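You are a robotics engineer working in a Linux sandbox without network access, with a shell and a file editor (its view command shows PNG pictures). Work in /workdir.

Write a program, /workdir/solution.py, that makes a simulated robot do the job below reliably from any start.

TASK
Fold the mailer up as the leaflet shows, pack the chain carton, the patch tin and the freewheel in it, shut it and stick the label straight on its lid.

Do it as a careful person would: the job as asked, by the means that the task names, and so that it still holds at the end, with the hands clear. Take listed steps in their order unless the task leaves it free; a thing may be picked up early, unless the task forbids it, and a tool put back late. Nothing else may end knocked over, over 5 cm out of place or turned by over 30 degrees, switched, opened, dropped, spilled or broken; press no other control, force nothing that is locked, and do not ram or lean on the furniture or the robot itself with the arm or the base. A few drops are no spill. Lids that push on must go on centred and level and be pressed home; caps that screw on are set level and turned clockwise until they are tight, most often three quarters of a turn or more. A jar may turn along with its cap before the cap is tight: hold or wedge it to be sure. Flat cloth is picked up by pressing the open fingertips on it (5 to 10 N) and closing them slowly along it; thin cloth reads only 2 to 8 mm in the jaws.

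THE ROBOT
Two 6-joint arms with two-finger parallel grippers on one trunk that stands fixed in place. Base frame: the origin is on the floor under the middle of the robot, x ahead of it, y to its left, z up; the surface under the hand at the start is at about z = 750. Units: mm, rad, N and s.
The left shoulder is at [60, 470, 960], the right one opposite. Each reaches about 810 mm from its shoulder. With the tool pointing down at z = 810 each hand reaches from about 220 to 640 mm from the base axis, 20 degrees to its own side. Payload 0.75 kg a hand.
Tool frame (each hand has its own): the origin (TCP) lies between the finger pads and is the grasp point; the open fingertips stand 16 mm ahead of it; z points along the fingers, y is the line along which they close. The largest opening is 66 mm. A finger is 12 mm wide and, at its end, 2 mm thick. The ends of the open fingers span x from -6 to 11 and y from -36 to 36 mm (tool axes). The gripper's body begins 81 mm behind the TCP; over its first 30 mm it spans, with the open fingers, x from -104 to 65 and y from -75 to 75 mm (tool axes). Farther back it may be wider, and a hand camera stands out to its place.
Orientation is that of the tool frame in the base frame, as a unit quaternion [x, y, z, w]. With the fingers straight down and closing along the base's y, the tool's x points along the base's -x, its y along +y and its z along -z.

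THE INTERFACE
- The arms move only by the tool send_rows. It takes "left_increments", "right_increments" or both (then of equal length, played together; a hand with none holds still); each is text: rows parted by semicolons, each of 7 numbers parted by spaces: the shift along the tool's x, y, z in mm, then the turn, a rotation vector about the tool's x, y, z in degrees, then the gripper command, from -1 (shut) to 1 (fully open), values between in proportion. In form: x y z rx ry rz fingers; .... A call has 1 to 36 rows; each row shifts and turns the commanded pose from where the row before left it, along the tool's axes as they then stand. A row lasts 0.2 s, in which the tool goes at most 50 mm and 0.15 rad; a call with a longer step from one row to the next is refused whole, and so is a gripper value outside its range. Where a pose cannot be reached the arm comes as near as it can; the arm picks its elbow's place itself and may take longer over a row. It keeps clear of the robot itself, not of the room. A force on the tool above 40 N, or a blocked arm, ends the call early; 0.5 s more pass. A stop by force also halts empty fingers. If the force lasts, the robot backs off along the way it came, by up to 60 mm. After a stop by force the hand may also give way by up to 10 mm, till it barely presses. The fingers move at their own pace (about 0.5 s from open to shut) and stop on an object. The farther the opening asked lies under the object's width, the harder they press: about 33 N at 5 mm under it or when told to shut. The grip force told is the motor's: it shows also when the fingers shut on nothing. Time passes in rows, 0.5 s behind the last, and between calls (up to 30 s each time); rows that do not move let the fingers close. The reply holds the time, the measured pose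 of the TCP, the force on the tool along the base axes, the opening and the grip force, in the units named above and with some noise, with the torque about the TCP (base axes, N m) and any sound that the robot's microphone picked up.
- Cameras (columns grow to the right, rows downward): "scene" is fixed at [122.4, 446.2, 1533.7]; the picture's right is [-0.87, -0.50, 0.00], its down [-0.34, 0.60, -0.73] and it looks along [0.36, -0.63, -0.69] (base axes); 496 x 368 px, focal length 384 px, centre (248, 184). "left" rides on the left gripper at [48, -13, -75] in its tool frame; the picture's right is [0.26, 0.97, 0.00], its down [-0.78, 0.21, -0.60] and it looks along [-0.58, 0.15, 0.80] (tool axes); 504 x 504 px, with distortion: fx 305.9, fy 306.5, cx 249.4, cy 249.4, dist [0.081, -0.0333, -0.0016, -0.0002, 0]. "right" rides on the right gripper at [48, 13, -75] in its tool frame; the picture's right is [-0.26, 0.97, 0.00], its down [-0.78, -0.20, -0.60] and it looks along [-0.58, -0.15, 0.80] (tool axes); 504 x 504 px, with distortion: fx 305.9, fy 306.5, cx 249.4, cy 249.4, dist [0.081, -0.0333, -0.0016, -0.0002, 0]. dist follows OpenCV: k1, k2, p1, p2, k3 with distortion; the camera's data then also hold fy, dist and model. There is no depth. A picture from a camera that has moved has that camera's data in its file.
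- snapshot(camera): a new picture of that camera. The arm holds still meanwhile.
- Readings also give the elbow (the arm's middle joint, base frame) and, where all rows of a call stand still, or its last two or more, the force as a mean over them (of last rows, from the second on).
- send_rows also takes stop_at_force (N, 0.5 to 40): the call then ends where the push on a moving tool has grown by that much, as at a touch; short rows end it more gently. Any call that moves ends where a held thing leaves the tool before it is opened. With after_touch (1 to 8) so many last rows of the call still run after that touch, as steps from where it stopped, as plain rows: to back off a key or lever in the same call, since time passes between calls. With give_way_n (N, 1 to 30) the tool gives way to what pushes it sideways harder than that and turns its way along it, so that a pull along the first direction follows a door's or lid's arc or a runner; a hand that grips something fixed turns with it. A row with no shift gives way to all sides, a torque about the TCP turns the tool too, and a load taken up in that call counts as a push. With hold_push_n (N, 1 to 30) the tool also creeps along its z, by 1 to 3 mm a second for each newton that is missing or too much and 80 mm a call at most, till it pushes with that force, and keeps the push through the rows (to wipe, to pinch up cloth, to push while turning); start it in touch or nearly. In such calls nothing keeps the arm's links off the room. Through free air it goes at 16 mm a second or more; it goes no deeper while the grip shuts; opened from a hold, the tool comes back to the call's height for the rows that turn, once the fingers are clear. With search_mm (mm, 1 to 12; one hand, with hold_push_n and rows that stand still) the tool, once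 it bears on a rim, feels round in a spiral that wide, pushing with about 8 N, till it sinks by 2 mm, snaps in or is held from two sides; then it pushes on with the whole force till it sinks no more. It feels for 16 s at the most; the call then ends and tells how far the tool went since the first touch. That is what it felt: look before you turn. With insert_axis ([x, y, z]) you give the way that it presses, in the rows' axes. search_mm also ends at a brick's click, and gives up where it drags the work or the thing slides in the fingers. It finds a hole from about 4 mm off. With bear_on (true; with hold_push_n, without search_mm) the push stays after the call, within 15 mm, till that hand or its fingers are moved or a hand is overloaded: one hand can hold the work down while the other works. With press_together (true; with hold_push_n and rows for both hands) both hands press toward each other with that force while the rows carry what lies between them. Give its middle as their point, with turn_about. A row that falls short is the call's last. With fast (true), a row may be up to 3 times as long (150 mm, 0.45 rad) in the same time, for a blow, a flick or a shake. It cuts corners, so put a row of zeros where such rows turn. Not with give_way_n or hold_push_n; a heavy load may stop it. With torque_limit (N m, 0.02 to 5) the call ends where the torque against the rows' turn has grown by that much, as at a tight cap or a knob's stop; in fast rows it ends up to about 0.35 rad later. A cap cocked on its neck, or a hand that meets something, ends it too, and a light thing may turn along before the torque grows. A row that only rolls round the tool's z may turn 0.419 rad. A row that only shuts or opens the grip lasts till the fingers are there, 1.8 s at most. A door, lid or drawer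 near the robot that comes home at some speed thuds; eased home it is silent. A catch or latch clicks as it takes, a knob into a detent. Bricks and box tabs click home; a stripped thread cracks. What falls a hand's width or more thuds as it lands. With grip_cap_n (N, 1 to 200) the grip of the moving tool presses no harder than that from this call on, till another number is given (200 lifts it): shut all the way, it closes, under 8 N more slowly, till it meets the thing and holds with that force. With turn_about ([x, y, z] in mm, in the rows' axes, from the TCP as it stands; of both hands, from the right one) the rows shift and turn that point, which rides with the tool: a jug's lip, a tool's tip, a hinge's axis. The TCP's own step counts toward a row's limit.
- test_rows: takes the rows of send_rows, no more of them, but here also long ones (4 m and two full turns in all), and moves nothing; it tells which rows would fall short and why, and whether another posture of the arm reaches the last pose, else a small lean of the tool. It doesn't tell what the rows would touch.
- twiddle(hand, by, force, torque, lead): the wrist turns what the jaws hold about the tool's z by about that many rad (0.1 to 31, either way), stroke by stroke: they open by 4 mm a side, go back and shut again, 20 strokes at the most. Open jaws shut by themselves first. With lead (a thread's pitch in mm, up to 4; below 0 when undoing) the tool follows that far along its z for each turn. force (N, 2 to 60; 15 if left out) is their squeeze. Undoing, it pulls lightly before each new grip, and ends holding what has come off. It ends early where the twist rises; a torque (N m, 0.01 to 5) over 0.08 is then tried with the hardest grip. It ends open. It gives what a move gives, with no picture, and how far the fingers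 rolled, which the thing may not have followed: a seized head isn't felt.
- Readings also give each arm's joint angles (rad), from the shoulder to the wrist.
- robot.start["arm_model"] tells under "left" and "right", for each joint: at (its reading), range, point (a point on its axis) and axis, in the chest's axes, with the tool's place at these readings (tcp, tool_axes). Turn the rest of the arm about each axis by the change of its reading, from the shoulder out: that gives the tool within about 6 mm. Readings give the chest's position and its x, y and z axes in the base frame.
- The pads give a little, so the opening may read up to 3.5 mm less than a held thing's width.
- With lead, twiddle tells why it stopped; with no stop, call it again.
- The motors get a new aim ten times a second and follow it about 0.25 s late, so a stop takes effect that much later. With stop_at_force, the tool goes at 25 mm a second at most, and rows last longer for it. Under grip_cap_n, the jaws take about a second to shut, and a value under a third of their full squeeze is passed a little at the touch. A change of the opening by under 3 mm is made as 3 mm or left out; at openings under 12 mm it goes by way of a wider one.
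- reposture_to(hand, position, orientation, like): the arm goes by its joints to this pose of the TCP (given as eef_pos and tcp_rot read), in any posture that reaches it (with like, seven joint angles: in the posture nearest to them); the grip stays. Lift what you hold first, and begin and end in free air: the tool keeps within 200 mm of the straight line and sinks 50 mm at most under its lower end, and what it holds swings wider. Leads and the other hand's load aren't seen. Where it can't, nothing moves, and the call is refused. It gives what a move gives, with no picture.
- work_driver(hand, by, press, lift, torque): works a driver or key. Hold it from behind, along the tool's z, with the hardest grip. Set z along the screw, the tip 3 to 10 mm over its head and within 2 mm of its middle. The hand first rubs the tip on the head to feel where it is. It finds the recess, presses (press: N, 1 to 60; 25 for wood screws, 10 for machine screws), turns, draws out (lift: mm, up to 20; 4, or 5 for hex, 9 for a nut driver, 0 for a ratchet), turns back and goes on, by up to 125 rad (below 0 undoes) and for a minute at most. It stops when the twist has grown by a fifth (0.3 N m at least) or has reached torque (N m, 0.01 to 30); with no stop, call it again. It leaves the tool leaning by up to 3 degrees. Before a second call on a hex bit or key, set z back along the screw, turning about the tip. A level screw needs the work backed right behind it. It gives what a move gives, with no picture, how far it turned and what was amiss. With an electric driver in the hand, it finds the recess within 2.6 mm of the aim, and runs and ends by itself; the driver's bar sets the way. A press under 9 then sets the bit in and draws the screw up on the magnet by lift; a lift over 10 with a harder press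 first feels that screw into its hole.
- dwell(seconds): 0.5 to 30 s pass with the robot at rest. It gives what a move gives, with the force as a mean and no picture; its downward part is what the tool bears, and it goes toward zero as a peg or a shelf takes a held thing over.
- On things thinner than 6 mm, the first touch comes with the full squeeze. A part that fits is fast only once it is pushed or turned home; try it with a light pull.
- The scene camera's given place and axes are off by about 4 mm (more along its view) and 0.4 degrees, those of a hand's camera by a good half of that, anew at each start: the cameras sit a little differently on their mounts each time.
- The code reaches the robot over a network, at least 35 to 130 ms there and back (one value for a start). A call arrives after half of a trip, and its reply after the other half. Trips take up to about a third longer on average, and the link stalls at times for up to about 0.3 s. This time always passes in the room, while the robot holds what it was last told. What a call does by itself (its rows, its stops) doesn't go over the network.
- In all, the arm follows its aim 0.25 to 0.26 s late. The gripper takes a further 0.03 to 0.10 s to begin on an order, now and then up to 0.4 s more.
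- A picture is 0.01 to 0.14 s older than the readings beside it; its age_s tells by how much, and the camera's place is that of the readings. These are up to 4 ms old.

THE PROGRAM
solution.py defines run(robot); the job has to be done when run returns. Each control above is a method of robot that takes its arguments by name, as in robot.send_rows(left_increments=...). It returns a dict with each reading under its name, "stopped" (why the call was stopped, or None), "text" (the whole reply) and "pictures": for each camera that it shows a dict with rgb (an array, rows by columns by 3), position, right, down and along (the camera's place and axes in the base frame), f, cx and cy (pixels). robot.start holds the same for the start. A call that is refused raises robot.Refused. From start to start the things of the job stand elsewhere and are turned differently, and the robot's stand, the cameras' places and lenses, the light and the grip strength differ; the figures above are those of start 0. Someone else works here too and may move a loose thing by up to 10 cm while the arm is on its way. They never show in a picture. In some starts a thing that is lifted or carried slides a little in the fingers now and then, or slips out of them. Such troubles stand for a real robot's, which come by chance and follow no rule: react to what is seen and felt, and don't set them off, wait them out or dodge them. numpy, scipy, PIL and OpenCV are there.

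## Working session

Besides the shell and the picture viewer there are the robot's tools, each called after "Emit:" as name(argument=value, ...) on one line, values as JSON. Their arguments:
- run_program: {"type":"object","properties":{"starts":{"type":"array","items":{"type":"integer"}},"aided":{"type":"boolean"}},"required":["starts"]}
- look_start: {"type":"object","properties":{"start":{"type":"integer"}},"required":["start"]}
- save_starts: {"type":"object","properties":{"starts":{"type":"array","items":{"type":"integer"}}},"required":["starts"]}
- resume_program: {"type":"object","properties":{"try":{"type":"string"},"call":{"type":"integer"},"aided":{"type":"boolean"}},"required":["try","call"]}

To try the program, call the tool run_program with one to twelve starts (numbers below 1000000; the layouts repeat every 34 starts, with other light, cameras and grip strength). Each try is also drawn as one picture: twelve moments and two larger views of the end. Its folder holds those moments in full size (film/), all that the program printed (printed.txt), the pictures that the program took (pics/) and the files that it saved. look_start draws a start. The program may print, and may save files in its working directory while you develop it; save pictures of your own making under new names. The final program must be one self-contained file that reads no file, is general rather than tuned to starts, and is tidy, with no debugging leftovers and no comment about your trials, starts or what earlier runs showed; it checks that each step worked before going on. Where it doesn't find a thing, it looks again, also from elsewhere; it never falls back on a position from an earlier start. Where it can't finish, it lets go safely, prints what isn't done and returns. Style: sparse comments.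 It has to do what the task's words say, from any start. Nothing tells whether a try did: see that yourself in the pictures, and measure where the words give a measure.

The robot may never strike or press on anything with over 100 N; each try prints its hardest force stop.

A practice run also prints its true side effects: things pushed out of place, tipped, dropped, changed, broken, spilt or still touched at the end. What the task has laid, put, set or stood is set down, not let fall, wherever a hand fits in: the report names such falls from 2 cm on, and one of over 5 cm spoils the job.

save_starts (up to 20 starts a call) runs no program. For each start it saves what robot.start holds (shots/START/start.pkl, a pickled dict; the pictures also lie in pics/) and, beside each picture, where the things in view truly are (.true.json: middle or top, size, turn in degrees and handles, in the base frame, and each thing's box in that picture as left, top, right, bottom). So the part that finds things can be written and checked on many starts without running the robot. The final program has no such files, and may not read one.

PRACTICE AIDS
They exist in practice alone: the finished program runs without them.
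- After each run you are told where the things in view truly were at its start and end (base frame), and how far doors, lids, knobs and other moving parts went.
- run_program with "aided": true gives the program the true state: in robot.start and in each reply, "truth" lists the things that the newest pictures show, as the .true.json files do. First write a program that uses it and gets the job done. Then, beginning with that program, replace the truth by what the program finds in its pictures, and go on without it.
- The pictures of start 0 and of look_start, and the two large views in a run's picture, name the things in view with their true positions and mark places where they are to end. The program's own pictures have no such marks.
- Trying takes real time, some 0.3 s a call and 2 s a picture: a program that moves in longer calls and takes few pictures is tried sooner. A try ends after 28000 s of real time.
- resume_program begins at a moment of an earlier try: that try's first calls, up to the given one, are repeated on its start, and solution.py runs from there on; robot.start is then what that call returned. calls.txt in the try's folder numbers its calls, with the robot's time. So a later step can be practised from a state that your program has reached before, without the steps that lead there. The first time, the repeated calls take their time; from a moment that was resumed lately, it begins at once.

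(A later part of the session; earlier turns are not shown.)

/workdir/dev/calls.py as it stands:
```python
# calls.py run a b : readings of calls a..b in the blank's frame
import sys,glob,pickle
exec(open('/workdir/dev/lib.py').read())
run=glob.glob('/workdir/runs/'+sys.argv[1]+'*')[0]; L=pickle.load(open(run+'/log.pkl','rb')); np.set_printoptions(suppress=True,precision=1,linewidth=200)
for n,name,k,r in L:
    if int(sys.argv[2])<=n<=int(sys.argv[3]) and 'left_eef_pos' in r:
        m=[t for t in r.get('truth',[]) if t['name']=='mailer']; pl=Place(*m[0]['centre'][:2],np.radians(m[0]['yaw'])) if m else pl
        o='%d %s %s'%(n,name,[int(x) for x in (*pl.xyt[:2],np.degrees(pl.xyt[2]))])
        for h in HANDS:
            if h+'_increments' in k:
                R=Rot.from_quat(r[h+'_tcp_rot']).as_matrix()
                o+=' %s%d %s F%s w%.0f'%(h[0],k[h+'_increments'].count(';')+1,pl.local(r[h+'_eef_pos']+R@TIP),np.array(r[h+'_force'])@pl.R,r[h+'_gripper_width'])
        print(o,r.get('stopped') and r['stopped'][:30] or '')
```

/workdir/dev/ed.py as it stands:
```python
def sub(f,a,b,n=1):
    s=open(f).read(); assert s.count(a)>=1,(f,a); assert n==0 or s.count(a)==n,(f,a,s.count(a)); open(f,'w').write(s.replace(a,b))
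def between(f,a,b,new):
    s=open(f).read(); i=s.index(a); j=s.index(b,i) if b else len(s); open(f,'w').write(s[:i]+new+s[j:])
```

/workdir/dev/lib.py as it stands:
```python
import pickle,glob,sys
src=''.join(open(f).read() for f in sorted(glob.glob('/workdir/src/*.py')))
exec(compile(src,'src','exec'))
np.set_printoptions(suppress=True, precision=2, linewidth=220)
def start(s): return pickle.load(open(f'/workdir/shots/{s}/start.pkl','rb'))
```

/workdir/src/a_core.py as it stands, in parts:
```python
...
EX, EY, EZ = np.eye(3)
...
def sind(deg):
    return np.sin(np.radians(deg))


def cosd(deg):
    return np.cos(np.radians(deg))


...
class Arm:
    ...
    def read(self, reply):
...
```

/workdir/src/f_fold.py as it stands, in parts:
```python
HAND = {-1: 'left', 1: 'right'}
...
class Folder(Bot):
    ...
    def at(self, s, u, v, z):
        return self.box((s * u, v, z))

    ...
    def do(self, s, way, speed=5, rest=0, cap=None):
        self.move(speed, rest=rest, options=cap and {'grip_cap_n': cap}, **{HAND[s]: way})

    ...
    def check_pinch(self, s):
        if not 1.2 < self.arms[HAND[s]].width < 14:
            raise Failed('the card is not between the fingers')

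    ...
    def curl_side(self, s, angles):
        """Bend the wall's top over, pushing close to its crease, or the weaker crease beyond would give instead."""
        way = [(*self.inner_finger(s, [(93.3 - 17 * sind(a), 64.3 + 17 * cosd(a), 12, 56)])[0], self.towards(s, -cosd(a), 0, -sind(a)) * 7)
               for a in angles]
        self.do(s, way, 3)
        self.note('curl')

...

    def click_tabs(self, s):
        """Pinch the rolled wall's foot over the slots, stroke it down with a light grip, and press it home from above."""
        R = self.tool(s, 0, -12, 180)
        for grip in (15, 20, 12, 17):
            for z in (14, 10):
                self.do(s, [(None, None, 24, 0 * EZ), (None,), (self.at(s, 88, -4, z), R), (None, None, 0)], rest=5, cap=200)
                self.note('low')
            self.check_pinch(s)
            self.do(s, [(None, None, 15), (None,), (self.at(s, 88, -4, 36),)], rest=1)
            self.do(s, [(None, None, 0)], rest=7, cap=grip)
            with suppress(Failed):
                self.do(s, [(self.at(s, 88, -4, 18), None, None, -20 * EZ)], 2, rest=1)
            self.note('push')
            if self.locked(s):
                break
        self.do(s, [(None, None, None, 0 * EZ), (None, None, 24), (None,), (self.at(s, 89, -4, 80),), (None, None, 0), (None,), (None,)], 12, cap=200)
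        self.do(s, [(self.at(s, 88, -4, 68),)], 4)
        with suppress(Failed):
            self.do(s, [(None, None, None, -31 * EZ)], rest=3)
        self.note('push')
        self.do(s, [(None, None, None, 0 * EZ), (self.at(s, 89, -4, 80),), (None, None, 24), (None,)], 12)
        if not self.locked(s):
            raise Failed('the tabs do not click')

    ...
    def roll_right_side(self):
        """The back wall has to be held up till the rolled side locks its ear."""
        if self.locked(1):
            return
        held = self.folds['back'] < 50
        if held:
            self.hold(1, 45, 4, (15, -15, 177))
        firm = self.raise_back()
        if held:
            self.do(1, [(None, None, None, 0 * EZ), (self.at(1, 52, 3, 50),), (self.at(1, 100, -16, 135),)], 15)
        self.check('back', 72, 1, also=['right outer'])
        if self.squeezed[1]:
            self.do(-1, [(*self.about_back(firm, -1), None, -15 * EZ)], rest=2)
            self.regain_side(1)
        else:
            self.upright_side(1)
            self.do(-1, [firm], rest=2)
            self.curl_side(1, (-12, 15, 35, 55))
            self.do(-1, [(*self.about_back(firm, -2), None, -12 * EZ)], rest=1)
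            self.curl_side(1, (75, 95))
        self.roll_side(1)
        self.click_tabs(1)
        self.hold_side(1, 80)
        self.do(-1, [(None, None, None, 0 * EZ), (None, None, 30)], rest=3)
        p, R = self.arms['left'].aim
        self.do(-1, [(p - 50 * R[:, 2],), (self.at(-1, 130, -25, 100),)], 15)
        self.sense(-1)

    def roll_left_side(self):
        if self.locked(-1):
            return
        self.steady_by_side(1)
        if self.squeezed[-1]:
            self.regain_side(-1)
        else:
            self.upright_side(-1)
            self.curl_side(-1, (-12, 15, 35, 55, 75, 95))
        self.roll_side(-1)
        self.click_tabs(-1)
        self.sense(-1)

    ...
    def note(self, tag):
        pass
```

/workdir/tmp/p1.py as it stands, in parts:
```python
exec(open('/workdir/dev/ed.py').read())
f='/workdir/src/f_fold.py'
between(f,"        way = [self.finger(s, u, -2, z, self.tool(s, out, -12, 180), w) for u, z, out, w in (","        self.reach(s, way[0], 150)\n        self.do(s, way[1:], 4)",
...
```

```bash
cd /workdir; cat src/g_lid.py src/i_label.py; cat dev/dbg.py dev/mk.py dev/e48.py
```

```text
class Closer(Folder):
    def on_panel(self, s, panel, u, v, n, folds):
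        """A point n off a panel's inside, given on the flat blank, and the panel's axes."""
        t, R = panel_frames(self.box, {**self.folds, **folds})[panel]
        return t + R @ vec(s * u, v, CARD / 2 + n), R

    def side_grip(self, s, panel, u, v, flip, folds, n=0):
        """Fingers from the side, closing across a panel. The right hand dips, so that it passes over the label feeder."""
        p, R = self.on_panel(s, panel, u, v, n, folds)
        dip = np.clip(36 * R[2, 1], 0, 18) * (s == 1)
        return p, R @ frame(-s * EX * cosd(dip) - EY * sind(dip), s * flip * EZ)

    def on_flap(self, s, **folds):
        return self.side_grip(s, 'flap', 66, 264, -1, folds)

    def pinch(self, s, grip, opening):
        p, R = grip
        self.reach(s, (p - 90 * R[:, 2], R, opening), 150)
        self.do(s, [(p - 25 * R[:, 2],)], 20)
        self.do(s, [(p,), (None, None, 0)], 10, rest=4)
        self.note('pinch')
        self.check_pinch(s)

    def let_go(self, s, opening):
        p, R = self.arms[HAND[s]].aim
        self.do(s, [(None, None, opening, 0 * EZ), (None,), (None,), (p - 25 * R[:, 2],)], 10)
        self.do(s, [(p - 90 * R[:, 2],)], 25)

    def stages(self, **folds):
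        count = int(max(abs(a - self.folds[name]) for name, a in folds.items()) / 8) + 1
        stages = [{name: self.folds[name] + (a - self.folds[name]) * (i + 1) / count for name, a in folds.items()} for i in range(count)]
        self.folds.update(folds)
        return stages

    def with_flap(self, s, **folds):
        """The stages of a fold, and for each the pose of the hand that keeps its present grip on the flap."""
        p, R = self.on_flap(s)
        off, stages = (self.arms[HAND[s]].aim[0] - p) @ R, self.stages(**folds)
        return stages, [(p + R @ off, R) for p, R in (self.on_flap(s, **x) for x in stages)]

    def guide_flap(self, s, **folds):
        self.do(s, self.with_flap(s, **folds)[1], 10, rest=1)
        self.note('guide')

    def bend_lid_back(self):
        """Make room over the tray for packing."""
        def grip(**folds):
            return self.side_grip(-1, 'lid', 120, 190, 1, folds)

        self.steady_by_side(1)
        self.pinch(-1, grip(), 40)
        self.do(-1, [grip(**x) for x in self.stages(lid=-62)], 10)
        self.wait(6)
        self.do(-1, [grip(**x) for x in self.stages(lid=-30)], 10)
        self.let_go(-1, 30)
        self.free_side(1)
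        self.sense(1, -1)
        if self.folds['lid'] > -12:
            raise Failed('the lid has sprung back')

    def behind_wing(self, s, angle, **folds):
        """The front finger's tip is on the outside of the wing."""
        u, n = 82 + 40 * cosd(angle) + 2 * sind(angle), 40 * sind(angle) - 2 * cosd(angle)
        R = self.side_grip(s, 'lid', 0, 0, 1, {'lid': -3})[1]
        return self.on_panel(s, 'lid', u, 187, n, folds)[0] - s * R[:, 1] * 31, R, 62

    def turn_wing(self, s, top):
        p, R, opening = self.behind_wing(s, -28)
        self.reach(s, (p - 60 * R[:, 2], R, opening), 150)
        self.do(s, [(p,)] + [self.behind_wing(s, a) for a in np.linspace(-10, top, 10)], 8, rest=1)
        self.note('wing')

    def crease_wing(self, s):
        self.turn_wing(s, 125)
        self.do(s, [(*self.side_grip(s, 'lid', 45, 187, 1, {}, n), w) for n, w in ((7, 38), (6, 16))], 4, rest=3)
        self.note('wing')
        self.wait(12)
        self.do(s, [self.behind_wing(s, 125), self.behind_wing(s, 95)], 10)
        self.let_go(s, 62)
        self.folds[HAND[s] + ' wing'] = 96
        self.check(HAND[s] + ' wing', 78, s)

    def enter_wings(self):
        self.turn_wing(1, 100)
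        self.folds['right wing'] = 100
        stages, way = self.with_flap(-1, lid=36, flap=80)
        self.move(5, rest=1, left=way, right=[self.behind_wing(1, 100, **x) for x in stages])
        self.note('wings in')
        self.let_go(1, 62)
        self.folds.update({'left wing': 89, 'right wing': 89})
        self.check('right wing', 68, 1)

    def astride(self, **folds):
        """One fingertip on the lid and one on the flap, so that closing them bends the flap in."""
        a, b = (self.on_panel(1, panel, -12, v, -CARD / 2, folds)[0] for panel, v in (('lid', 195), ('flap', 266)))
        return (a + b) / 2, frame(np.cross(self.box.R[:, 0], b - a), b - a), np.linalg.norm(b - a)

    def on_lid(self, **folds):
        R = self.tool(1, 0, -8, 90)
        return self.on_panel(1, 'lid', -12, 195, -CARD / 2, folds)[0] + R[:, 1] * 30, R, 60

    def tuck(self):
        self.guide_flap(-1, lid=50, flap=98)
        p, R, opening = self.astride(flap=92)
        self.reach(1, (p - 50 * R[:, 2], R, 66), 200)
        self.do(1, [(p,), (None, None, opening)], 8, rest=2)
        self.note('astride')
        self.let_go(-1, 9)
        self.note('free')
        self.back_stop()
        self.do(1, [(*self.astride(**x), self.towards(1, 0, 3, 0)) for x in self.stages(lid=51, flap=120)], 3, rest=3)
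        self.note('tuck')
        self.do(1, [self.astride(**x) for x in self.stages(lid=68)], 4, rest=1)
        self.note('tuck')
        self.folds['lid'] = 78
        self.do(1, [(*self.on_lid(), -3 * EZ)], 4, rest=1)
        self.note('tuck')

    def back_stop(self):
        """The left fingers stand behind the box, so that pushing on the flap doesn't slide it away."""
        R = self.tool(-1, 36, 16, 94)
        u = next((u for u in (12, 24, 36, 48) if self.arms['left'].posture(self.at(-1, u, 84, 47), R) is not None), 60)
        self.reach(-1, (self.at(-1, 130, 86, 50), R, 0), 100)
        self.do(-1, [(self.at(-1, u, 82, 47),)], 20)
        self.do(-1, [(self.at(-1, u, 64, 47), None, None, self.towards(1, 0, -3, 0))], 5, rest=1)
        self.note('free')

    def shut(self):
        if self.folds['lid'] < 72:
            self.pinch(1, self.on_flap(1), 40)
            self.guide_flap(1, lid=8, flap=50)
            self.sense(-1)
            self.crease_wing(-1)
            self.pinch(-1, self.on_flap(-1), 24)
            self.let_go(1, 24)
            self.sense(1)
            self.enter_wings()
            self.tuck()
        else:
            self.back_stop()
            p, R, opening = self.on_lid(lid=self.folds['lid'] - 12)
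            self.reach(1, (p, R, opening), 150)
        self.do(1, [self.on_lid(**x) for x in self.stages(lid=90, flap=90)] + [(None, None, None, -12 * EZ)], 5, rest=2)
        self.note('shut')
        self.do(-1, [(self.arms['left'].aim[0] + self.towards(-1, 24, 18, 13), None, None, 0 * EZ)], 12)
        self.wait(5)
        self.do(1, [(None, None, None, 0 * EZ), self.on_lid(lid=50)], 10)
        edges = [Edges(view) for view in self.check('lid', 85, 1, -1)]
        self.folds.update({'left wing': 89, 'right wing': 89})
        for h, angle in product(HANDS, range(-15, 50, 4)):
            if outline_score(edges, self.box, {**self.folds, h + ' wing': angle}) > outline_score(edges, self.box, self.folds) + 14:
                raise Failed('a wing of the lid sticks out')


FEEDER, LID = 75, 63.5
HAND_CORNERS = np.array([c for box in (*BULK, ((-35, -40, -310), (30, 40, -215))) for c in product(*np.transpose(box))])
LABEL_VIEWS = (.22, -.39, 2.1, -.27, .7, 2.87), (.79, -.07, 1.43, .26, 1.9, 1.43)
# A pinch on the label's free end: the fingertips' place on the label, and the fingers' angle to its length
Pinch = namedtuple('Pinch', 'along across slant', defaults=(-33, 0, 0))


def label_grip(place, pinch, pitch, x, z):
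    return place((pinch.along + x, pinch.across, z)), place.R @ rot(EY, pitch) @ rot(EZ, pinch.slant) @ frame(EX, EZ)


def peeling(place, pinch, pitch):
    way = [label_grip(place, pinch, pitch, x, FEEDER + z) for x, z in ((0, 2), (4, 21), (18, 45), (30, 85))]
    return [(way[0][0] - 40 * way[0][1][:, 2], way[0][1])] + way


def showing(goal, pinch, pitch):
    return [label_grip(goal, pinch, pitch, 0, z) for z in (150, 165)]


def laying(goal, pinch, pitch):
    """The label's far end touches first, and the hand comes down round it."""
    r = 42.5 - pinch.along
    return [label_grip(goal, pinch, pitch, r - (r - slack) * cosd(a), LID + (r - slack) * sind(a))
            for a, slack in ((pitch + 5, 0), (30, 1), (18, 2), (4, 1))]


class Labeller(Packer):
    def __init__(self, robot):
        super().__init__(robot)
        self.wall, self.label_pinch, self.label_way, self.label_laid = None, None, None, False

    def find_label(self):
        """The label's place on the feeder; its x axis points away from the free end."""
        views, found = [], []
        for q in LABEL_VIEWS:
            self.swing(right=[q])
            views.append(self.look('right'))
            found.append(find_pattern(views[-1], 'label', FEEDER, Place(450, -470, 0), 240))
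            score, place = max(found, key=lambda f: f[0])
            if score > 1.6:
                break
        if score < 1.2:
            raise Failed('the label is not to be seen')
        self.wall = table_end(views[:1], np.arange(220, 600, 3), np.arange(min(place.origin[1] - 60, -480), -900, -3))
        return place

    def awkwardness(self, way):
        """How badly a way suits the right arm: its wrist should be neither straight nor upside down, and off the wall."""
        room = min((p + HAND_CORNERS @ R.T)[:, 1].min() for p, R in way) - self.wall
        if min(room, *(gap(p, R, TRUNK_EDGE) for p, R in way)) < 10:
            return np.inf
        postures = [self.arms['right'].posture(p, R) for p, R in (way[0], way[-1])]
        if any(q is None for q in postures):
            return np.inf
        q = np.array(postures)
        strain = np.maximum(np.r_[.45 - q[:, 4].min(), np.abs(q[:, [3, 5]]).max(0) - (2.3, 2.8), np.ptp(q, axis=0).max() - .8], 0).sum()
        return 100 * strain + 2 * max(30 - room, 0)

    def best_pitch(self, way, place, pinch, liked=35):
        return min((self.awkwardness(way(place, pinch, pitch)) + abs(pitch - liked), pitch) for pitch in range(25, 61, 5))

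    def label_goal(self):
        return Place(*self.at(1, 20, 1, 0)[:2], self.box.xyt[2] + np.pi / 2)

    def choose_pinch(self, place):
        options = []
        for pinch in (Pinch(slant=a) for a in range(-50, 51, 10)):
            cost, pitch = self.best_pitch(peeling, place, pinch)
            cost += sum(self.best_pitch(way, self.label_goal(), pinch)[0] for way in (showing, laying))
            options.append((cost + abs(pinch.slant - 10) / 3, pinch, pitch))
        self.note('grip %s' % (min(options),))
        if min(options)[0] == np.inf:
            raise Failed('the label is out of reach')
        return min(options)[1:]

    def peel_label(self):
        self.stand_by(1, height=190)
        place = self.find_label()
        pinch, pitch = self.choose_pinch(place)
        way = peeling(place, pinch, pitch)
        self.reach(1, (*way[0], 30), 160)
        score, seen = find_pattern(self.look('right'), 'label', FEEDER, place, 24)
        self.note('close %.2f %s' % (score, (seen.xyt - place.xyt) * [1, 1, 57.3]))
        if score < .8 or np.linalg.norm(seen.origin - place.origin) > 7:
            raise Failed('the label is no longer where it was')
        self.do(1, way[1:2], 8, rest=1)
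        self.do(1, [(None, None, 0)], rest=4)
        self.note('pinch')
        self.label_pinch, self.label_way = pinch, way
        self.do(1, way[2:], 5, rest=1)

    def return_label(self):
        self.reach(1, (*self.label_way[-1], 0), 160)
        self.do(1, self.label_way[-2:0:-1] + [(None, None, 14), (None,), (None,), self.label_way[0]], 5)
        self.label_pinch = None

    def held_label(self):
        """Show the label to the other hand's camera, to see how it really lies in the fingers."""
        goal, pinch = self.label_goal(), self.label_pinch
        self.reach(1, (*showing(goal, pinch, self.best_pitch(showing, goal, pinch, 30)[1])[0], 0), 160)
        tip, R = self.arms['right'].pose
        for along in (vec(-.15, -.45, -.88), vec(-.3, -.6, -.74)):
            self.reach(-1, (*self.aim_camera('left', tip + goal.R @ vec(30, 0, -20), goal.R @ along, 200, goal.R @ EY), 66), 200)
            view, found = self.look('left'), []
            for sag in range(-4, 17, 2):
                axes = R @ (rot(EY, -sag) @ rot(EZ, pinch.slant) @ frame(EX, EZ)).T
                found.append(find_in_plane(view, 'label', (tip - axes @ vec(pinch.along, pinch.across, 0), axes), 24))
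            score, (origin, axes) = max(found, key=lambda f: f[0])
            self.note('held %.2f %s' % (score, np.argmax([f[0] for f in found])))
            if score > .9:
                return Pinch(*((tip - origin) @ axes)[:2], np.degrees(np.arcsin(R[:, 2] @ axes[:, 1])))
        self.label_pinch = None
        raise Failed('the label is not in the fingers')

    def lay_label(self, pinch):
        goal = self.label_goal()
        way = laying(goal, pinch, self.best_pitch(laying, goal, pinch)[1])
        self.go(15, right=[(way[0][0] + 10 * EZ, way[0][1])])
        self.do(1, way[:2], 3)
        self.label_pinch, self.label_laid = None, True
        self.do(1, way[2:], 3, rest=1)
        self.note('laid')
        self.reach(-1, (self.at(1, 20, 22, 80), self.tool(-1, 40, 12, 94), 0), 120)
        self.do(-1, [(self.at(1, 20, 22, LID),), (None, None, None, -9 * EZ)], 8, rest=1)
        p = self.arms['right'].aim[0]
        self.do(1, [(None, None, 12), (None,), (None,), (p + self.towards(1, 0, -18, 1),), (p + self.towards(1, 0, -40, 12),)], 4, rest=2)
        self.note('out')
        self.do(-1, [(None, None, None, 0 * EZ), (self.at(1, 20, 22, 76),)], 10)
        self.stand_by(1)

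    def press_label(self):
        self.reach(-1, (self.at(1, -2, 36, LID + 12), self.tool(-1, 40, 12, 94), 0), LID + 12 if self.arms['left'].opening == 0 else 120)
        way = []
        for u, v in grid((-2, 20, 42), (36, 12, -12, -36)).reshape(-1, 2):
            over = self.at(1, u, v, LID + 10),
            way += [over, (self.at(1, u, v, LID),), (None, None, None, -6 * EZ), (None,), (None, None, None, 0 * EZ), over]
        self.do(-1, way, 8)

    def stick_label(self):
        if not self.label_laid:
            if not self.label_pinch:
                self.peel_label()
                self.sense(-1)
            self.lay_label(self.held_label())
        self.press_label()
        self.sense(1, -1)

    def inspect_label(self):
        goal = self.label_goal()
        for h, q in product(HANDS, (STAND_BY, SECOND_VIEW)):
            self.swing(**{h: [q]})
            score, seen = find_pattern(self.look(h), 'label', LID, goal, 45)
            turn = (np.degrees(seen.xyt[2] - goal.xyt[2]) + 45) % 90 - 45
            self.note('label %.2f %s %.1f' % (score, seen.origin - goal.origin, turn))
            if score > .85:
                if abs(turn) > 6:
                    raise Failed('the label is askew')
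                return
        raise Failed('the label is not on the lid')


import pickle, base64, copy, re
CHECK=False
np.set_printoptions(suppress=True, precision=1, linewidth=220)
RESUME=None
import builtins
NOTES=[]
def print(*a,**k):
    t=' '.join(map(str,a)); NOTES.append(t)
    if DRY or t.startswith(('FAILED','END','!!')): builtins.print(t[:300])
DRY=False; QUIET=(); PEEK=()
def pk(v): return ('N',tuple(v)) if isinstance(v,Pinch) else ('P',v.xyt) if isinstance(v,Place) else {k:pk(x) for k,x in v.items()} if isinstance(v,dict) else v
def unpk(v): return Pinch(*v[1]) if isinstance(v,tuple) and len(v)==2 and isinstance(v[0],str) and v[0]=='N' else Place(*v[1]) if isinstance(v,tuple) and len(v)==2 and isinstance(v[0],str) and v[0]=='P' else {k:unpk(x) for k,x in v.items()} if isinstance(v,dict) else v
class Log:
    def __init__(s, robot):
        s.r=robot; s.start=robot.start; s.Refused=robot.Refused; s.T={}; s.n=0; s.states={}; s.b=None; s.V={}; s.log=[]
        if RESUME: s.n=RESUME['n']; s.start=RESUME['start']; s.T=RESUME['T']
        s.see(robot.start); s.log.append((s.n,'start',{},robot.start))
    def see(s,r):
        for t in r.get('truth',[]): s.T[t['name']]=t
        s.fresh={t['name'] for t in r.get('truth',[])}
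    def __getattr__(s, n):
        def f(**k):
            if n=='send_rows' and CHECK:
                t=s.r.test_rows(**{a:v for a,v in k.items() if a.endswith('increments')})['text']; s.n+=1
                if 'every row' not in t: print('!!',s.n+1,re.sub(r'(row \d+), [\d, ]*',r'\1.. ',t)[:170])
            r=getattr(s.r,n)(**k); s.n+=1; s.log.append((s.n,n,k,r if n=='snapshot' else {a:v for a,v in r.items() if a!='pictures'})); s.see(r); s.keep(); return r
        return f
    def keep(s):
        if s.b: s.states[s.n]=copy.deepcopy(dict(arms={h:vars(a) for h,a in s.b.arms.items()},V=s.V,T=s.T,mem={k:pk(v) for k,v in vars(s.b).items() if k not in ('robot','reply','arms')}))
    def save(s):
        st=dict(s.start); st['pictures']={c:{k:v for k,v in p.items() if k!='rgb'} for c,p in st['pictures'].items()}
        open('notes.txt','w').write('\n'.join(NOTES)+'\n')
        pickle.dump(s.log,open('log.pkl','wb')); pickle.dump((st,s.states),open('states.pkl','wb'))
    def place(s):
        m=s.T['mailer']; return Place(m['centre'][0],m['centre'][1],np.radians(m['yaw']))
    def angles(s):
        ab=lambda n:''.join(w[0] for w in n.split()[1:]).upper()
        m=s.T['mailer']
        return '[%d %d %d y%d t%d] '%(*m['centre'],m['yaw'],m['tilt'])+' '.join('%s%d'%(ab(n),round(t['now'])) for n,t in sorted(s.T.items()) if 'now' in t and abs(t['now'])>1.5 and n in s.fresh)
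def side(b,s='right'):
    T=b.robot.T; a=[T['mailer %s %s'%(s,x)]['now'] for x in ('outer wall','wall top','inner wall')]; c=np.cumsum(a)
    print('   tab u%.1f z%.1f'%(93.3+cosd(c)@[63,6.8,64.3],1.3+sind(c)@[63,6.8,64.3]))
def say(b,place,tag='',hands=HANDS):
    o='%d %s'%(b.robot.n,tag)
    for h in hands:
        a=b.arms[h]; o+=' %s %s e%s F%s w%.0f'%(h[0],place.local(a.pose[0]),(a.pose[0]-a.aim[0])@place.R,np.round(a.force@place.R).astype(int),a.width)
    print(o,b.robot.angles() if 'mailer' in b.robot.T else '',' '.join(l[:70] for l in b.reply['text'].split('\n') if not l.startswith(('left','right','chest','clock'))))
def guarded(f):
    def run(robot):
        raw=robot.start; robot=Log(robot); b=robot.b=Dev(robot)
        if RESUME:
            for h,a in b.arms.items(): vars(a).update({k:v for k,v in RESUME['arms'][h].items() if k!='eye'})
            robot.V=RESUME['V']; vars(b).update(unpk(RESUME.get('mem',{})))
            if 'left_eef_pos' in raw: b.update(raw)
        try: f(b,robot,robot.V)
        except Failed as e:
            import traceback; print('FAILED',robot.n,e,[f.name for f in traceback.extract_tb(e.__traceback__)][2:5])
        finally: print('END',robot.n,b.reply['clock'],robot.angles() if 'mailer' in robot.T else ''); robot.save()
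    return run
NAMES={n:('mailer '+{'front':'front wall','back':'back wall','lid':'lid','flap':'tuck flap'}.get(n,n.replace('outer','outer wall').replace('inner','inner wall').replace('top','wall top').replace('wing','lid wing'))) for n in PANELS if n!='base'}
AB={n:''.join(w[0] for w in n.split()).upper() if ' ' in n else {'front':'F','back':'B','lid':'LID','flap':'FLAP'}.get(n) for n in PANELS}
AB.update({h+' '+e+' ear':h[0].upper()+e[0].upper() for h in HANDS for e in ('front','back')})
class Dev(Job):
    last='left'
    def note(s,tag,hands=None):
        s.robot.keep()
        if tag.startswith('!!'): print('!!',s.robot.n,tag[3:230]); return
        if not DRY and (tag not in QUIET) and s.box:
            if tag in PEEK: s.look(s.last)
            say(s,s.box,tag,[h for h in HANDS if h==s.last] if hands is None else hands)
            if tag in ('squeezed','low','push') and 'mailer' in s.robot.T: side(s,s.last)
    def do(s,side,*a,**k):
        s.last=HAND[side]; Folder.do(s,side,*a,**k)
    def roll_side(s,x):
        if DRY: s.folds.update({HAND[x]+' '+n:0 for n in ('outer','top','inner')})
        Job.roll_side(s,x)
        if DRY: s.clicks=2
    def gauge(s,*a):
        Job.gauge(s,*a)
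        if 'mailer' in s.robot.T:
            s.robot.V['d']=s.box.xyt-s.robot.place().xyt; print('cal',s.robot.V['d']*[1,1,57.3],np.abs(s.misfit).max(1))
    def survey(s):
        v=Job.survey(s); print(s.robot.n,'survey',{n[:5]:(*p.xyt[:2].astype(int).tolist(),int(p.xyt[2]*57.3)) for n,p in s.items.items()}); return v
    def sense(s,*sides,**k):
        if DRY:
            s.stand_by(*sides,height=k.get('height',150)); s.swing(**{HAND[x]:[SECOND_VIEW,STAND_BY] for x in sides}); return []
        prior=s.box.xyt,dict(s.folds); s.score=0; s.views=0
        try: return Job.sense(s,*sides,**k)
        finally:
            s.robot.V.setdefault('senses',[]).append((s.robot.n,s.views,*prior))
            o=''
            if 'mailer' in s.robot.T:
                s.look('scene'); e=(s.box.xyt-here(s).xyt)*[1,1,57.3]
                o='err %s '%e+' '.join('%s%+d'%(AB[n],s.folds[n]-s.robot.T[t]['now']) for n,t in NAMES.items() if t in s.robot.fresh and abs(s.folds[n]-s.robot.T[t]['now'])>5)
            s.note('== t%d v%d s%.2f %s |'%(s.reply['clock'],s.views,s.score,o),[])
def here(b):
    t=b.robot.place().xyt; return Place(*(t+b.robot.V.get('d',0)))
def item(b,n):
    t=b.robot.T[n]; return Place(*t['centre'][:2],np.radians(t['yaw']))
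def inbox(b):
    for n in ITEMS:
        t=b.robot.T[n]; print('  ',n,b.box.local(vec(*t['centre'])),t['yaw']+90,t['tilt'],n in b.robot.fresh)
TRAY={'front':90,'back':90,**{h+' '+n:a for h in HANDS for n,a in (('outer',90),('top',86),('inner',94),('front ear',90),('back ear',90))}}
import sys,glob,pickle,base64,py_compile,zlib
# mk.py exp.py [run call]
s=''.join(open(f).read() for f in sorted(glob.glob('/workdir/src/*.py')))+open('/workdir/dev/dbg.py').read()
if len(sys.argv)>2:
    run=glob.glob('/workdir/runs/'+(sys.argv[2] if '_' in sys.argv[2] else '%03d_*'%int(sys.argv[2])))[0]; n=int(sys.argv[3])
    st,states=pickle.load(open(run+'/states.pkl','rb'))
    R=dict(states[n],n=n,start=st)
    s=s.replace('RESUME=None','import zlib\nRESUME=pickle.loads(zlib.decompress(base64.b64decode(%r)))'%base64.b64encode(zlib.compress(pickle.dumps(R))))
    print(run.split('/')[-1],n)
s+=open(sys.argv[1]).read()
open('/workdir/solution.py','w').write(s); py_compile.compile('/workdir/solution.py',doraise=True)
QUIET=()
@guarded
def run(b,robot,V):
    b.fold()
    b.fill()
    b.close()
    b.label()
```

```bash
cd /workdir; ls runs | tail -16; cat dev/n4.sh; grep -n -E "curl|squeezed|low|push|tab u|!!" runs/107_start119/notes.txt | cut -c1-260 | head -60
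```

```text
105_start110
105_start111
106_start110
107_start102
107_start108
107_start112
107_start113
107_start114
107_start115
107_start116
107_start117
107_start118
107_start119
107_start120
107_start121
108_start115
# n4.sh run: all notes, shortened
sed -E 's/  +/ /g; s/\[ /[/g; s/\. / /g; s/(FW|LBE|LFE|RBE|RFE|BW)[0-9]+ ?//g; s/stops so far.*//' /workdir/runs/$1*/notes.txt | cut -c1-150 | tail -n +${2:-1} | head -${3:-60}
61:243 curl r [105.6  -3.2  69.7] e[-1.1 -1.8  1.5] F[ 9 -4  6] w55 [336 -27 751 y-91 t0] LBE87 LFE92 RBE102 RFE94 RIW23 ROW90 RWT45 stops so far: 1, the hardest at 40 N
62:245 curl r [103.   -3.2  57.4] e[-0.8 -1.8  0.4] F[ 0 -2 10] w56 [336 -27 751 y-91 t0] LBE88 LFE92 RBE102 RFE91 RIW22 ROW90 RWT88 stops so far: 1, the hardest at 40 N
63:247 curl r [87.  -0.3 40.6] e[-2.8  1.4  3.4] F[ 3 -2  3] w54 [337 -27 751 y-91 t0] LBE88 LFE92 RBE90 RFE90 RIW33 ROW88 RWT98 stops so far: 1, the hardest at 40 N
64:249 squeezed r [86.  -2.6 22.5] e[-1.   1.4  3.5] F[-8  3 -3] w18 [336 -27 752 y-91 t0] LBE88 LFE92 RBE89 RFE89 RIW87 ROW89 RWT81 stops so far: 1, the hardest at 40 N
65:   tab u73.2 z2.8
66:250 low r [86.7 -2.3 22. ] e[-1.3  1.7  8. ] F[ 3 -4 21] w17 [337 -28 751 y-91 t0] LBE87 LFE91 RBE90 RFE90 RIW94 ROW90 RWT75 stops so far: 1, the hardest at 40 N
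67:   tab u74.8 z2.7
68:251 low r [86.2 -1.3 21.6] e[-1.8  2.8 11.6] F[ 3 -6 22] w18 [337 -28 751 y-91 t0] LBE87 LFE91 RBE90 RFE90 RIW92 ROW90 RWT77 stops so far: 1, the hardest at 40 N
69:   tab u73.9 z2.7
70:!! 251 roll_right_side (): the card is not between the fingers
72:!! 262 roll_right_side (): the mailer is not to be seen
74:!! 273 roll_right_side (): the mailer is not to be seen
76:!! 284 roll_right_side (): the mailer is not to be seen
```

```bash
cd /workdir; grep -n -E "curl|squeezed|low|push|tab u|!!|regain" runs/107_start120/notes.txt | cut -c1-260 | head -70
```

```text
49:!! 221 lift_side (1,): the right outer has sprung back
69:278 curl r [105.7   0.4  69.9] e[-1.1  1.8  1.7] F[11 -8  9] w55 [359 -29 751 y-89 t0] LBE90 LFE88 RBE102 RFE90 RIW49 RLW-4 ROW90 RWT34 
70:280 curl r [104.   -0.2  56.5] e[ 0.3  1.2 -0.5] F[-2  2  6] w56 [359 -29 751 y-89 t0] LBE89 LFE88 RBE102 RFE90 RIW41 ROW89 RWT82 
71:282 curl r [88.3  0.7 38.5] e[-1.6  2.4  1.3] F[ 4 -3  3] w53 [360 -29 752 y-90 t0] LBE89 LFE88 RBE92 RFE90 RIW38 ROW89 RWT98 
72:284 squeezed r [87.5 -1.7 20.7] e[0.5 2.3 1.7] F[-6  6 -3] w17 [359 -28 752 y-90 t0] LBE90 LFE88 RBE90 RFE90 RIW94 ROW89 RWT76 
73:   tab u76.1 z2.7
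74:285 low r [89.   1.  18.3] e[1.  5.  4.3] F[ 3 -1 14] w8 [361 -26 751 y-90 t0] LBE91 LFE89 RBE90 RFE90 RIW110 ROW90 RWT70 
75:   tab u87.0 z2.3
76:286 low r [89.7 -1.3 10.4] e[1.7 2.8 0.4] F[ 1 -2 10] w8 [361 -27 752 y-90 t0] LBE90 LFE89 RBE90 RFE90 RIW109 ROW90 RWT71 
77:   tab u87.0 z2.2
78:289 push r [89.2 -0.1 19.6] e[1.2 3.9 1.6] F[ 0  1 19] w9 [361 -26 751 y-90 t0] LBE91 LFE89 RBE90 RFE90 RIW100 ROW90 RWT81 heard: click, click
79:   tab u86.9 z1.1
80:292 push r [88.  -1.5 67.6] e[ 0.   2.5 -0.4] F[-4  4 29] w0 [360 -27 752 y-91 t0] LBE91 LFE89 RBE90 RFE90 RIW85 ROW90 RWT95 
81:   tab u87.0 z-0.5
90:319 curl l [-104.9   -2.3   52.8] e[-1.2 -0.9 -4.2] F[-4 -3  7] w56 [361 -29 751 y-90 t0] LBE92 LFE90 LIW31 LOW90 RBE90 RFE90 RIW86 ROW90 RWT94 
91:321 curl l [-87.5   0.7  39.7] e[2.4 2.4 2.5] F[-5 -3  4] w53 [361 -29 751 y-90 t0] LBE92 LFE90 LIW35 LOW90 RBE90 RFE90 RIW86 ROW90 RWT94 
92:323 squeezed l [-85.3  -1.4  21. ] e[1.7 2.6 2. ] F[10  5 -2] w21 [360 -28 752 y-89 t0] FW90 LBE89 LFE89 LIW80 LOW89 RBE90 RFE90 RIW86 ROW90 RWT94 
93:   tab u30.6 z80.7
94:324 low l [-86.   -1.9  19.5] e[2.  2.1 5.5] F[ 1  0 15] w19 [360 -28 751 y-89 t0] FW90 LBE90 LFE90 LIW90 LOW90 RBE90 RFE90 RIW86 ROW90 RWT94 
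95:   tab u28.3 z68.4
96:325 low l [-86.8  -0.5  19.5] e[1.2 3.5 9.5] F[-2 -2 21] w15 [360 -29 751 y-90 t0] FW90 LBE90 LFE90 LIW101 LOW90 RBE90 RFE90 RIW86 ROW90 RWT94 
97:   tab u30.1 z55.6
98:!! 325 roll_left_side (): the card is not between the fingers
101:339 regained l [-76.4   1.6  36.8] e[-1.1  0.4 -7.3] F[-9 -6  2] w40 [368 -33 751 y-93 t0] LBE89 LFE89 LIW81 LOW86 LWT60 RBE90 RFE90 RIW88 ROW90 RWT93 
102:341 curl l [-92.5  -2.9  29.7] e[-2.6 -1.2 -7.5] F[ 6  5 -4] w55 [367 -32 751 y-92 t0] LBE89 LFE89 LIW88 LOW88 LWT67 RBE90 RFE90 RIW88 ROW90 RWT93 
103:343 squeezed l [-86.2  -5.4  11.4] e[ 0.8 -1.4 -7.6] F[14  7 -1] w15 [365 -30 752 y-91 t0] LBE90 LFE90 LIW104 LOW90 LWT71 RBE90 RFE90 RIW87 ROW90 RWT93 
104:   tab u81.0 z2.6
105:344 low l [-88.5  -4.5   8.4] e[-0.5 -0.5 -5.6] F[ 3 -1 12] w8 [364 -30 751 y-91 t0] LBE90 LFE90 LIW111 LOW90 LWT69 RBE90 RFE90 RIW87 ROW90 RWT93 
106:   tab u86.9 z2.4
107:345 low l [-88.4  -3.5   8.1] e[-0.3  0.5 -1.9] F[-3 -5 12] w8 [365 -30 751 y-91 t0] LBE90 LFE90 LIW111 LOW90 LWT69 RBE90 RFE90 RIW87 ROW90 RWT93 
108:   tab u87.1 z2.4
109:348 push l [-89.2  -3.5  14.8] e[-1.2  0.5 -3.2] F[ 5  3 22] w9 [364 -29 751 y-91 t0] LBE90 LFE90 LIW100 LOW90 LWT81 RBE90 RFE90 RIW87 ROW90 RWT93 heard: click, click
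110:   tab u86.9 z1.1
111:351 push l [-89.5  -2.4  66.5] e[-1.5  1.6 -1.5] F[ 3  3 35] w0 [364 -29 751 y-91 t0] LBE90 LFE90 LIW91 LOW90 LWT90 RBE90 RFE90 RIW87 ROW90 RWT93 
112:   tab u87.0 z0.0
159:!! 504 stick_label (): the label is out of reach
162:!! 514 stick_label (): the label is out of reach
165:!! 524 stick_label (): the label is out of reach
168:!! 534 stick_label (): the label is out of reach
```

```bash
cd /workdir; cat > /tmp/p.py <<'EOF'
exec(open('dev/ed.py').read())
f='src/f_fold.py'
sub(f,"(93.3 - 17 * sind(a), 64.3 + 17 * cosd(a), 12, 56)","(93.3 - 11 * sind(a), 64.3 + 11 * cosd(a), 12, 56)")
sub(f,"(-12, 15, 35, 55)","(-15, 15, 35, 55)")
sub(f,"(-12, 15, 35, 55, 75, 95)","(-15, 15, 35, 55, 75, 95)")
between(f,"    def click_tabs(self, s):","            self.do(s, [(None, None, 15), (None,)",'''    def pinch_foot(self, s, z):
        """The inner wall's tabs slide along the floor only while the fingers don't bear down on it."""
        arm = self.arms[HAND[s]]
        slack = max(arm.width - 12, 0)
        self.do(s, [(self.at(s, 88 - slack / 2, -4, z + 6), None, 24 + slack, 0 * EZ), (None,), (self.at(s, 88 - slack / 2, -4, z),),
                    (self.at(s, 88, -4, z), None, 0)], rest=5, cap=200)
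        self.note('low')
        for lift in (3, 6, 9):
            if arm.width > 12:
                self.do(s, [(self.at(s, 88, -4, z + lift),)], rest=2)
                self.note('low')

    def click_tabs(self, s):
        """Pinch the rolled wall's foot over the slots, stroke it down with a light grip, and press it home from above."""
        for grip in (15, 20, 12, 17):
            self.pinch_foot(s, 14)
            self.pinch_foot(s, 10)
            self.check_pinch(s)
''')
EOF
python /tmp/p.py; sed -n '/def roll_side/,/def locked/p' src/f_fold.py
cat > dev/e61.py <<'EOF'
@guarded
def run(b,robot,V):
    s=1 if not b.rolled[1] else -1
    b.click_tabs(s)
EOF
python dev/mk.py dev/e61.py 107_start119 249
```

```text
    def roll_side(self, s):
        way = self.inner_finger(s, [(71, 52, 10, 56), (63, 40, 6, 54), (62, 28, 3, 50), (66, 18, 0, 40)])
        self.do(s, [(*way[0], -4 * EZ), (*way[1], 0 * EZ)][self.squeezed[s]:], 4)
        self.wait(6)
        self.note('curl')
        self.do(s, way[2:], 6)
        self.do(s, [(self.at(s, u, -4, z), None, w) for u, z, w in ((84, 17, 30), (85, 18, 22), (87, 19, 14))], 1.2, rest=2)
        self.squeezed[s] = True
        self.folds.update({HAND[s] + ' outer': 90, HAND[s] + ' top': 72, HAND[s] + ' inner': 108, HAND[s] + ' front ear': 90, HAND[s] + ' back ear': 90})
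        self.note('squeezed')

    def pinch_foot(self, s, z):
        """The inner wall's tabs slide along the floor only while the fingers don't bear down on it."""
        arm = self.arms[HAND[s]]
        slack = max(arm.width - 12, 0)
        self.do(s, [(self.at(s, 88 - slack / 2, -4, z + 6), None, 24 + slack, 0 * EZ), (None,), (self.at(s, 88 - slack / 2, -4, z),),
                    (self.at(s, 88, -4, z), None, 0)], rest=5, cap=200)
        self.note('low')
        for lift in (3, 6, 9):
            if arm.width > 12:
                self.do(s, [(self.at(s, 88, -4, z + lift),)], rest=2)
                self.note('low')

    def click_tabs(self, s):
        """Pinch the rolled wall's foot over the slots, stroke it down with a light grip, and press it home from above."""
        for grip in (15, 20, 12, 17):
            self.pinch_foot(s, 14)
            self.pinch_foot(s, 10)
            self.check_pinch(s)
            self.do(s, [(None, None, 15), (None,), (self.at(s, 88, -4, 36),)], rest=1)
            self.do(s, [(None, None, 0)], rest=7, cap=grip)
            with suppress(Failed):
                self.do(s, [(self.at(s, 88, -4, 18), None, None, -20 * EZ)], 2, rest=1)
            self.note('push')
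            if self.locked(s):
                break
        self.do(s, [(None, None, None, 0 * EZ), (None, None, 24), (None,), (self.at(s, 89, -4, 80),), (None, None, 0), (None,), (None,)], 12, cap=200)
        self.do(s, [(self.at(s, 88, -4, 68),)], 4)
        with suppress(Failed):
            self.do(s, [(None, None, None, -31 * EZ)], rest=3)
        self.note('push')
        self.do(s, [(None, None, None, 0 * EZ), (self.at(s, 89, -4, 80),), (None, None, 24), (None,)], 12)
        if not self.locked(s):
            raise Failed('the tabs do not click')

    def locked(self, s):
107_start119 249
```

Emit:
resume_program(try="107_start119", call=249, aided=true)

```text
start 119: the program ran to its end; ended at 759 s after 9 calls; force stops 1, the hardest at 40 N; side effects: spares box left back ear is still touched; spares box left front ear is still touched; picture: runs/109_start119/film.png
truly, at the start (base frame, mm): mailer middle [291.0, -48.0, 751.0], turned -115.0 degrees; chain carton middle [549.0, 97.0, 759.0], turned 9.0 degrees; mailer inside top [295.0, -49.0, 753.0], turned -115.0 degrees; patch tin middle [357.0, 296.0, 758.0], turned -8.0 degrees; freewheel middle [243.0, 158.0, 758.0], turned -178.0 degrees; label middle [442.0, -330.0, 825.0], turned -123.0 degrees; mailer left inner wall middle [373.0, 128.0, 751.0], turned to 0.0 degrees (shut 90.0, open 0.0); mailer right outer wall middle [239.0, -161.0, 751.0], turned to -0.0 degrees (shut 90.0, open 0.0); mailer back wall middle [371.0, -85.0, 751.0], turned to -0.0 degrees (shut 90.0, open 0.0); mailer front wall middle [212.0, -11.0, 751.0], turned to 0.0 degrees (shut 90.0, open 0.0); mailer left wall top middle [359.0, 97.0, 751.0], turned to 0.0 degrees (shut 90.0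, open 0.0); mailer right back ear middle [321.0, -188.0, 751.0], turned to 0.0 degrees (shut 90.0, open 0.0); mailer right wall top middle [224.0, -193.0, 751.0], turned to 0.0 degrees (shut 90.0, open 0.0); mailer left outer wall middle [344.0, 66.0, 751.0], turned to -0.0 degrees (shut 90.0, open 0.0); mailer left front ear middle [261.0, 93.0, 751.0], turned to -0.0 degrees (shut 90.0, open 0.0); mailer right inner wall middle [209.0, -224.0, 751.0], turned to 0.0 degrees (shut 90.0, open 0.0)
truly, at the end (base frame, mm): mailer middle [338.0, -26.0, 751.0], turned -91.0 degrees; chain carton middle [490.0, 296.0, 759.0], turned 0.0 degrees; mailer inside top [342.0, -26.0, 753.0], turned -91.0 degrees; patch tin middle [357.0, 296.0, 758.0], turned -8.0 degrees; freewheel middle [600.0, 292.0, 758.0], turned -55.0 degrees; label middle [442.0, -330.0, 825.0], turned -123.0 degrees; mailer left back ear middle [373.0, 64.0, 783.0], turned to 87.9 degrees (shut 90.0, open 0.0); mailer right wall top middle [336.0, -117.0, 815.0], turned to 85.9 degrees (shut 90.0, open 0.0); mailer left front ear middle [308.0, 63.0, 782.0], turned to 91.9 degrees (shut 90.0, open 0.0); mailer left outer wall middle [341.0, 99.0, 752.0], turned to 0.3 degrees (shut 90.0, open 0.0); mailer right inner wall middle [336.0, -113.0, 784.0], turned to 93.4 degrees (shut 90.0, open 0.0); mailer right outer wall middle [336.0, -120.0, 783.0], turned to 89.6 degrees (shut 90.0, open 0.0); mailer left wall top middle [341.0, 133.0, 752.0], turned to -0.1 degrees (shut 90.0, open 0.0); mailer right lid wing middle [398.0, -133.0, 870.0], turned to 0.5 degrees (shut 90.0, open 0.0); mailer left lid wing middle [403.0, 78.0, 870.0], turned to 0.1 degrees (shut 90.0, open 0.0); mailer back wall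 middle [396.0, -28.0, 783.0], turned to 87.2 degrees (shut 90.0, open 0.0)
truly, parts that move: mailer left inner wall turns from 90 (shut) to 0 (open) degrees: 0 at the start, 0 to 0.1 on the way, -0 at the end; mailer right outer wall turns from 90 (shut) to 0 (open) degrees: -0 at the start, -0 to 91 on the way, 89.6 at the end; mailer back wall turns from 90 (shut) to 0 (open) degrees: -0 at the start, -0 to 87.2 on the way, 87.2 at the end; mailer front wall turns from 90 (shut) to 0 (open) degrees: 0 at the start, 0 to 151.9 on the way, 88.7 at the end; mailer left wall top turns from 90 (shut) to 0 (open) degrees: 0 at the start, -0.1 to 0 on the way, -0.1 at the end; mailer right back ear turns from 90 (shut) to 0 (open) degrees: 0 at the start, -0.1 to 172 on the way, 89.7 at the end; mailer right wall top turns from 90 (shut) to 0 (open) degrees: 0 at the start, -0.1 to 98.1 on the way, 85.9 at the end; mailer left outer wall turns from 90 (shut) to 0 (open) degrees: -0 at the start, -0 to 0.4 on the way, 0.3 at the end
END 258 758.5 [338 -26 751 y-91 t0] LBE88 LFE92 RBE90 RIW93 ROW90 RWT86
```

```bash
cd /workdir; sh dev/n4.sh 109; python dev/calls.py 107_start120 315 325 | cut -c1-150
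```

```text
250 low r [89 -1.5 19.3] e[1 2.5 5.3] F[-2 2 1] w8 [338 -26 751 y-91 t0] RIW110 ROW90 RWT71 
 tab u87.0 z2.3
251 low r [90.1 -2.1 10.5] e[2.1 1.9 0.5] F[-2 1 8] w8 [338 -27 751 y-91 t0] RIW99 ROW90 RWT81 heard: click, click 
 tab u86.9 z1.1
254 push r [89.9 -1.4 22.8] e[1.9 2.6 4.8] F[0 1 22] w9 [338 -26 751 y-91 t0] RIW99 ROW90 RWT82 
 tab u86.9 z1.0
257 push r [90.8 -3.1 67 ] e[2.8 0.9 -1 ] F[-6 6 28] w0 [338 -26 751 y-91 t0] RIW94 ROW90 RWT85 
 tab u85.7 z0.6
END 258 758.5 [338 -26 751 y-91 t0] RIW93 ROW90 RWT86
315 send_rows [361, -29, -90] l7 [-284.7  -16.3  160. ] F[-1.4 -8.9 -1.1] w66 
317 send_rows [361, -29, -90] l25 [-243.7   -3.4   46.9] F[1.  2.  3.3] w56 
318 send_rows [361, -29, -90] l22 [-127.7   -2.4   86.4] F[-8.  -4.2  2.4] w56 
319 send_rows [361, -29, -90] l16 [-100.2   -4.1   54. ] F[-4.1 -3.5  6.6] w56 
320 send_rows [361, -29, -90] l7 [-83.8  -2.4  40.2] F[-7.7 -4.4  2.8] w53 
321 dwell [361, -29, -90] 
322 send_rows [361, -29, -90] l4 [-80.2  -3.6  19.7] F[-9.1 -4.5  3.5] w40 
323 send_rows [360, -28, -89] l9 [-79.4  -2.6  20.2] F[ 9.7  5.2 -1.6] w21 
324 send_rows [360, -28, -89] l9 [-80.1  -3.1  18.7] F[ 1.3 -0.3 15.4] w19 
325 send_rows [360, -29, -90] l9 [-81.9  -3.1  18.7] F[-2.2 -2.5 21. ] w15 
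```

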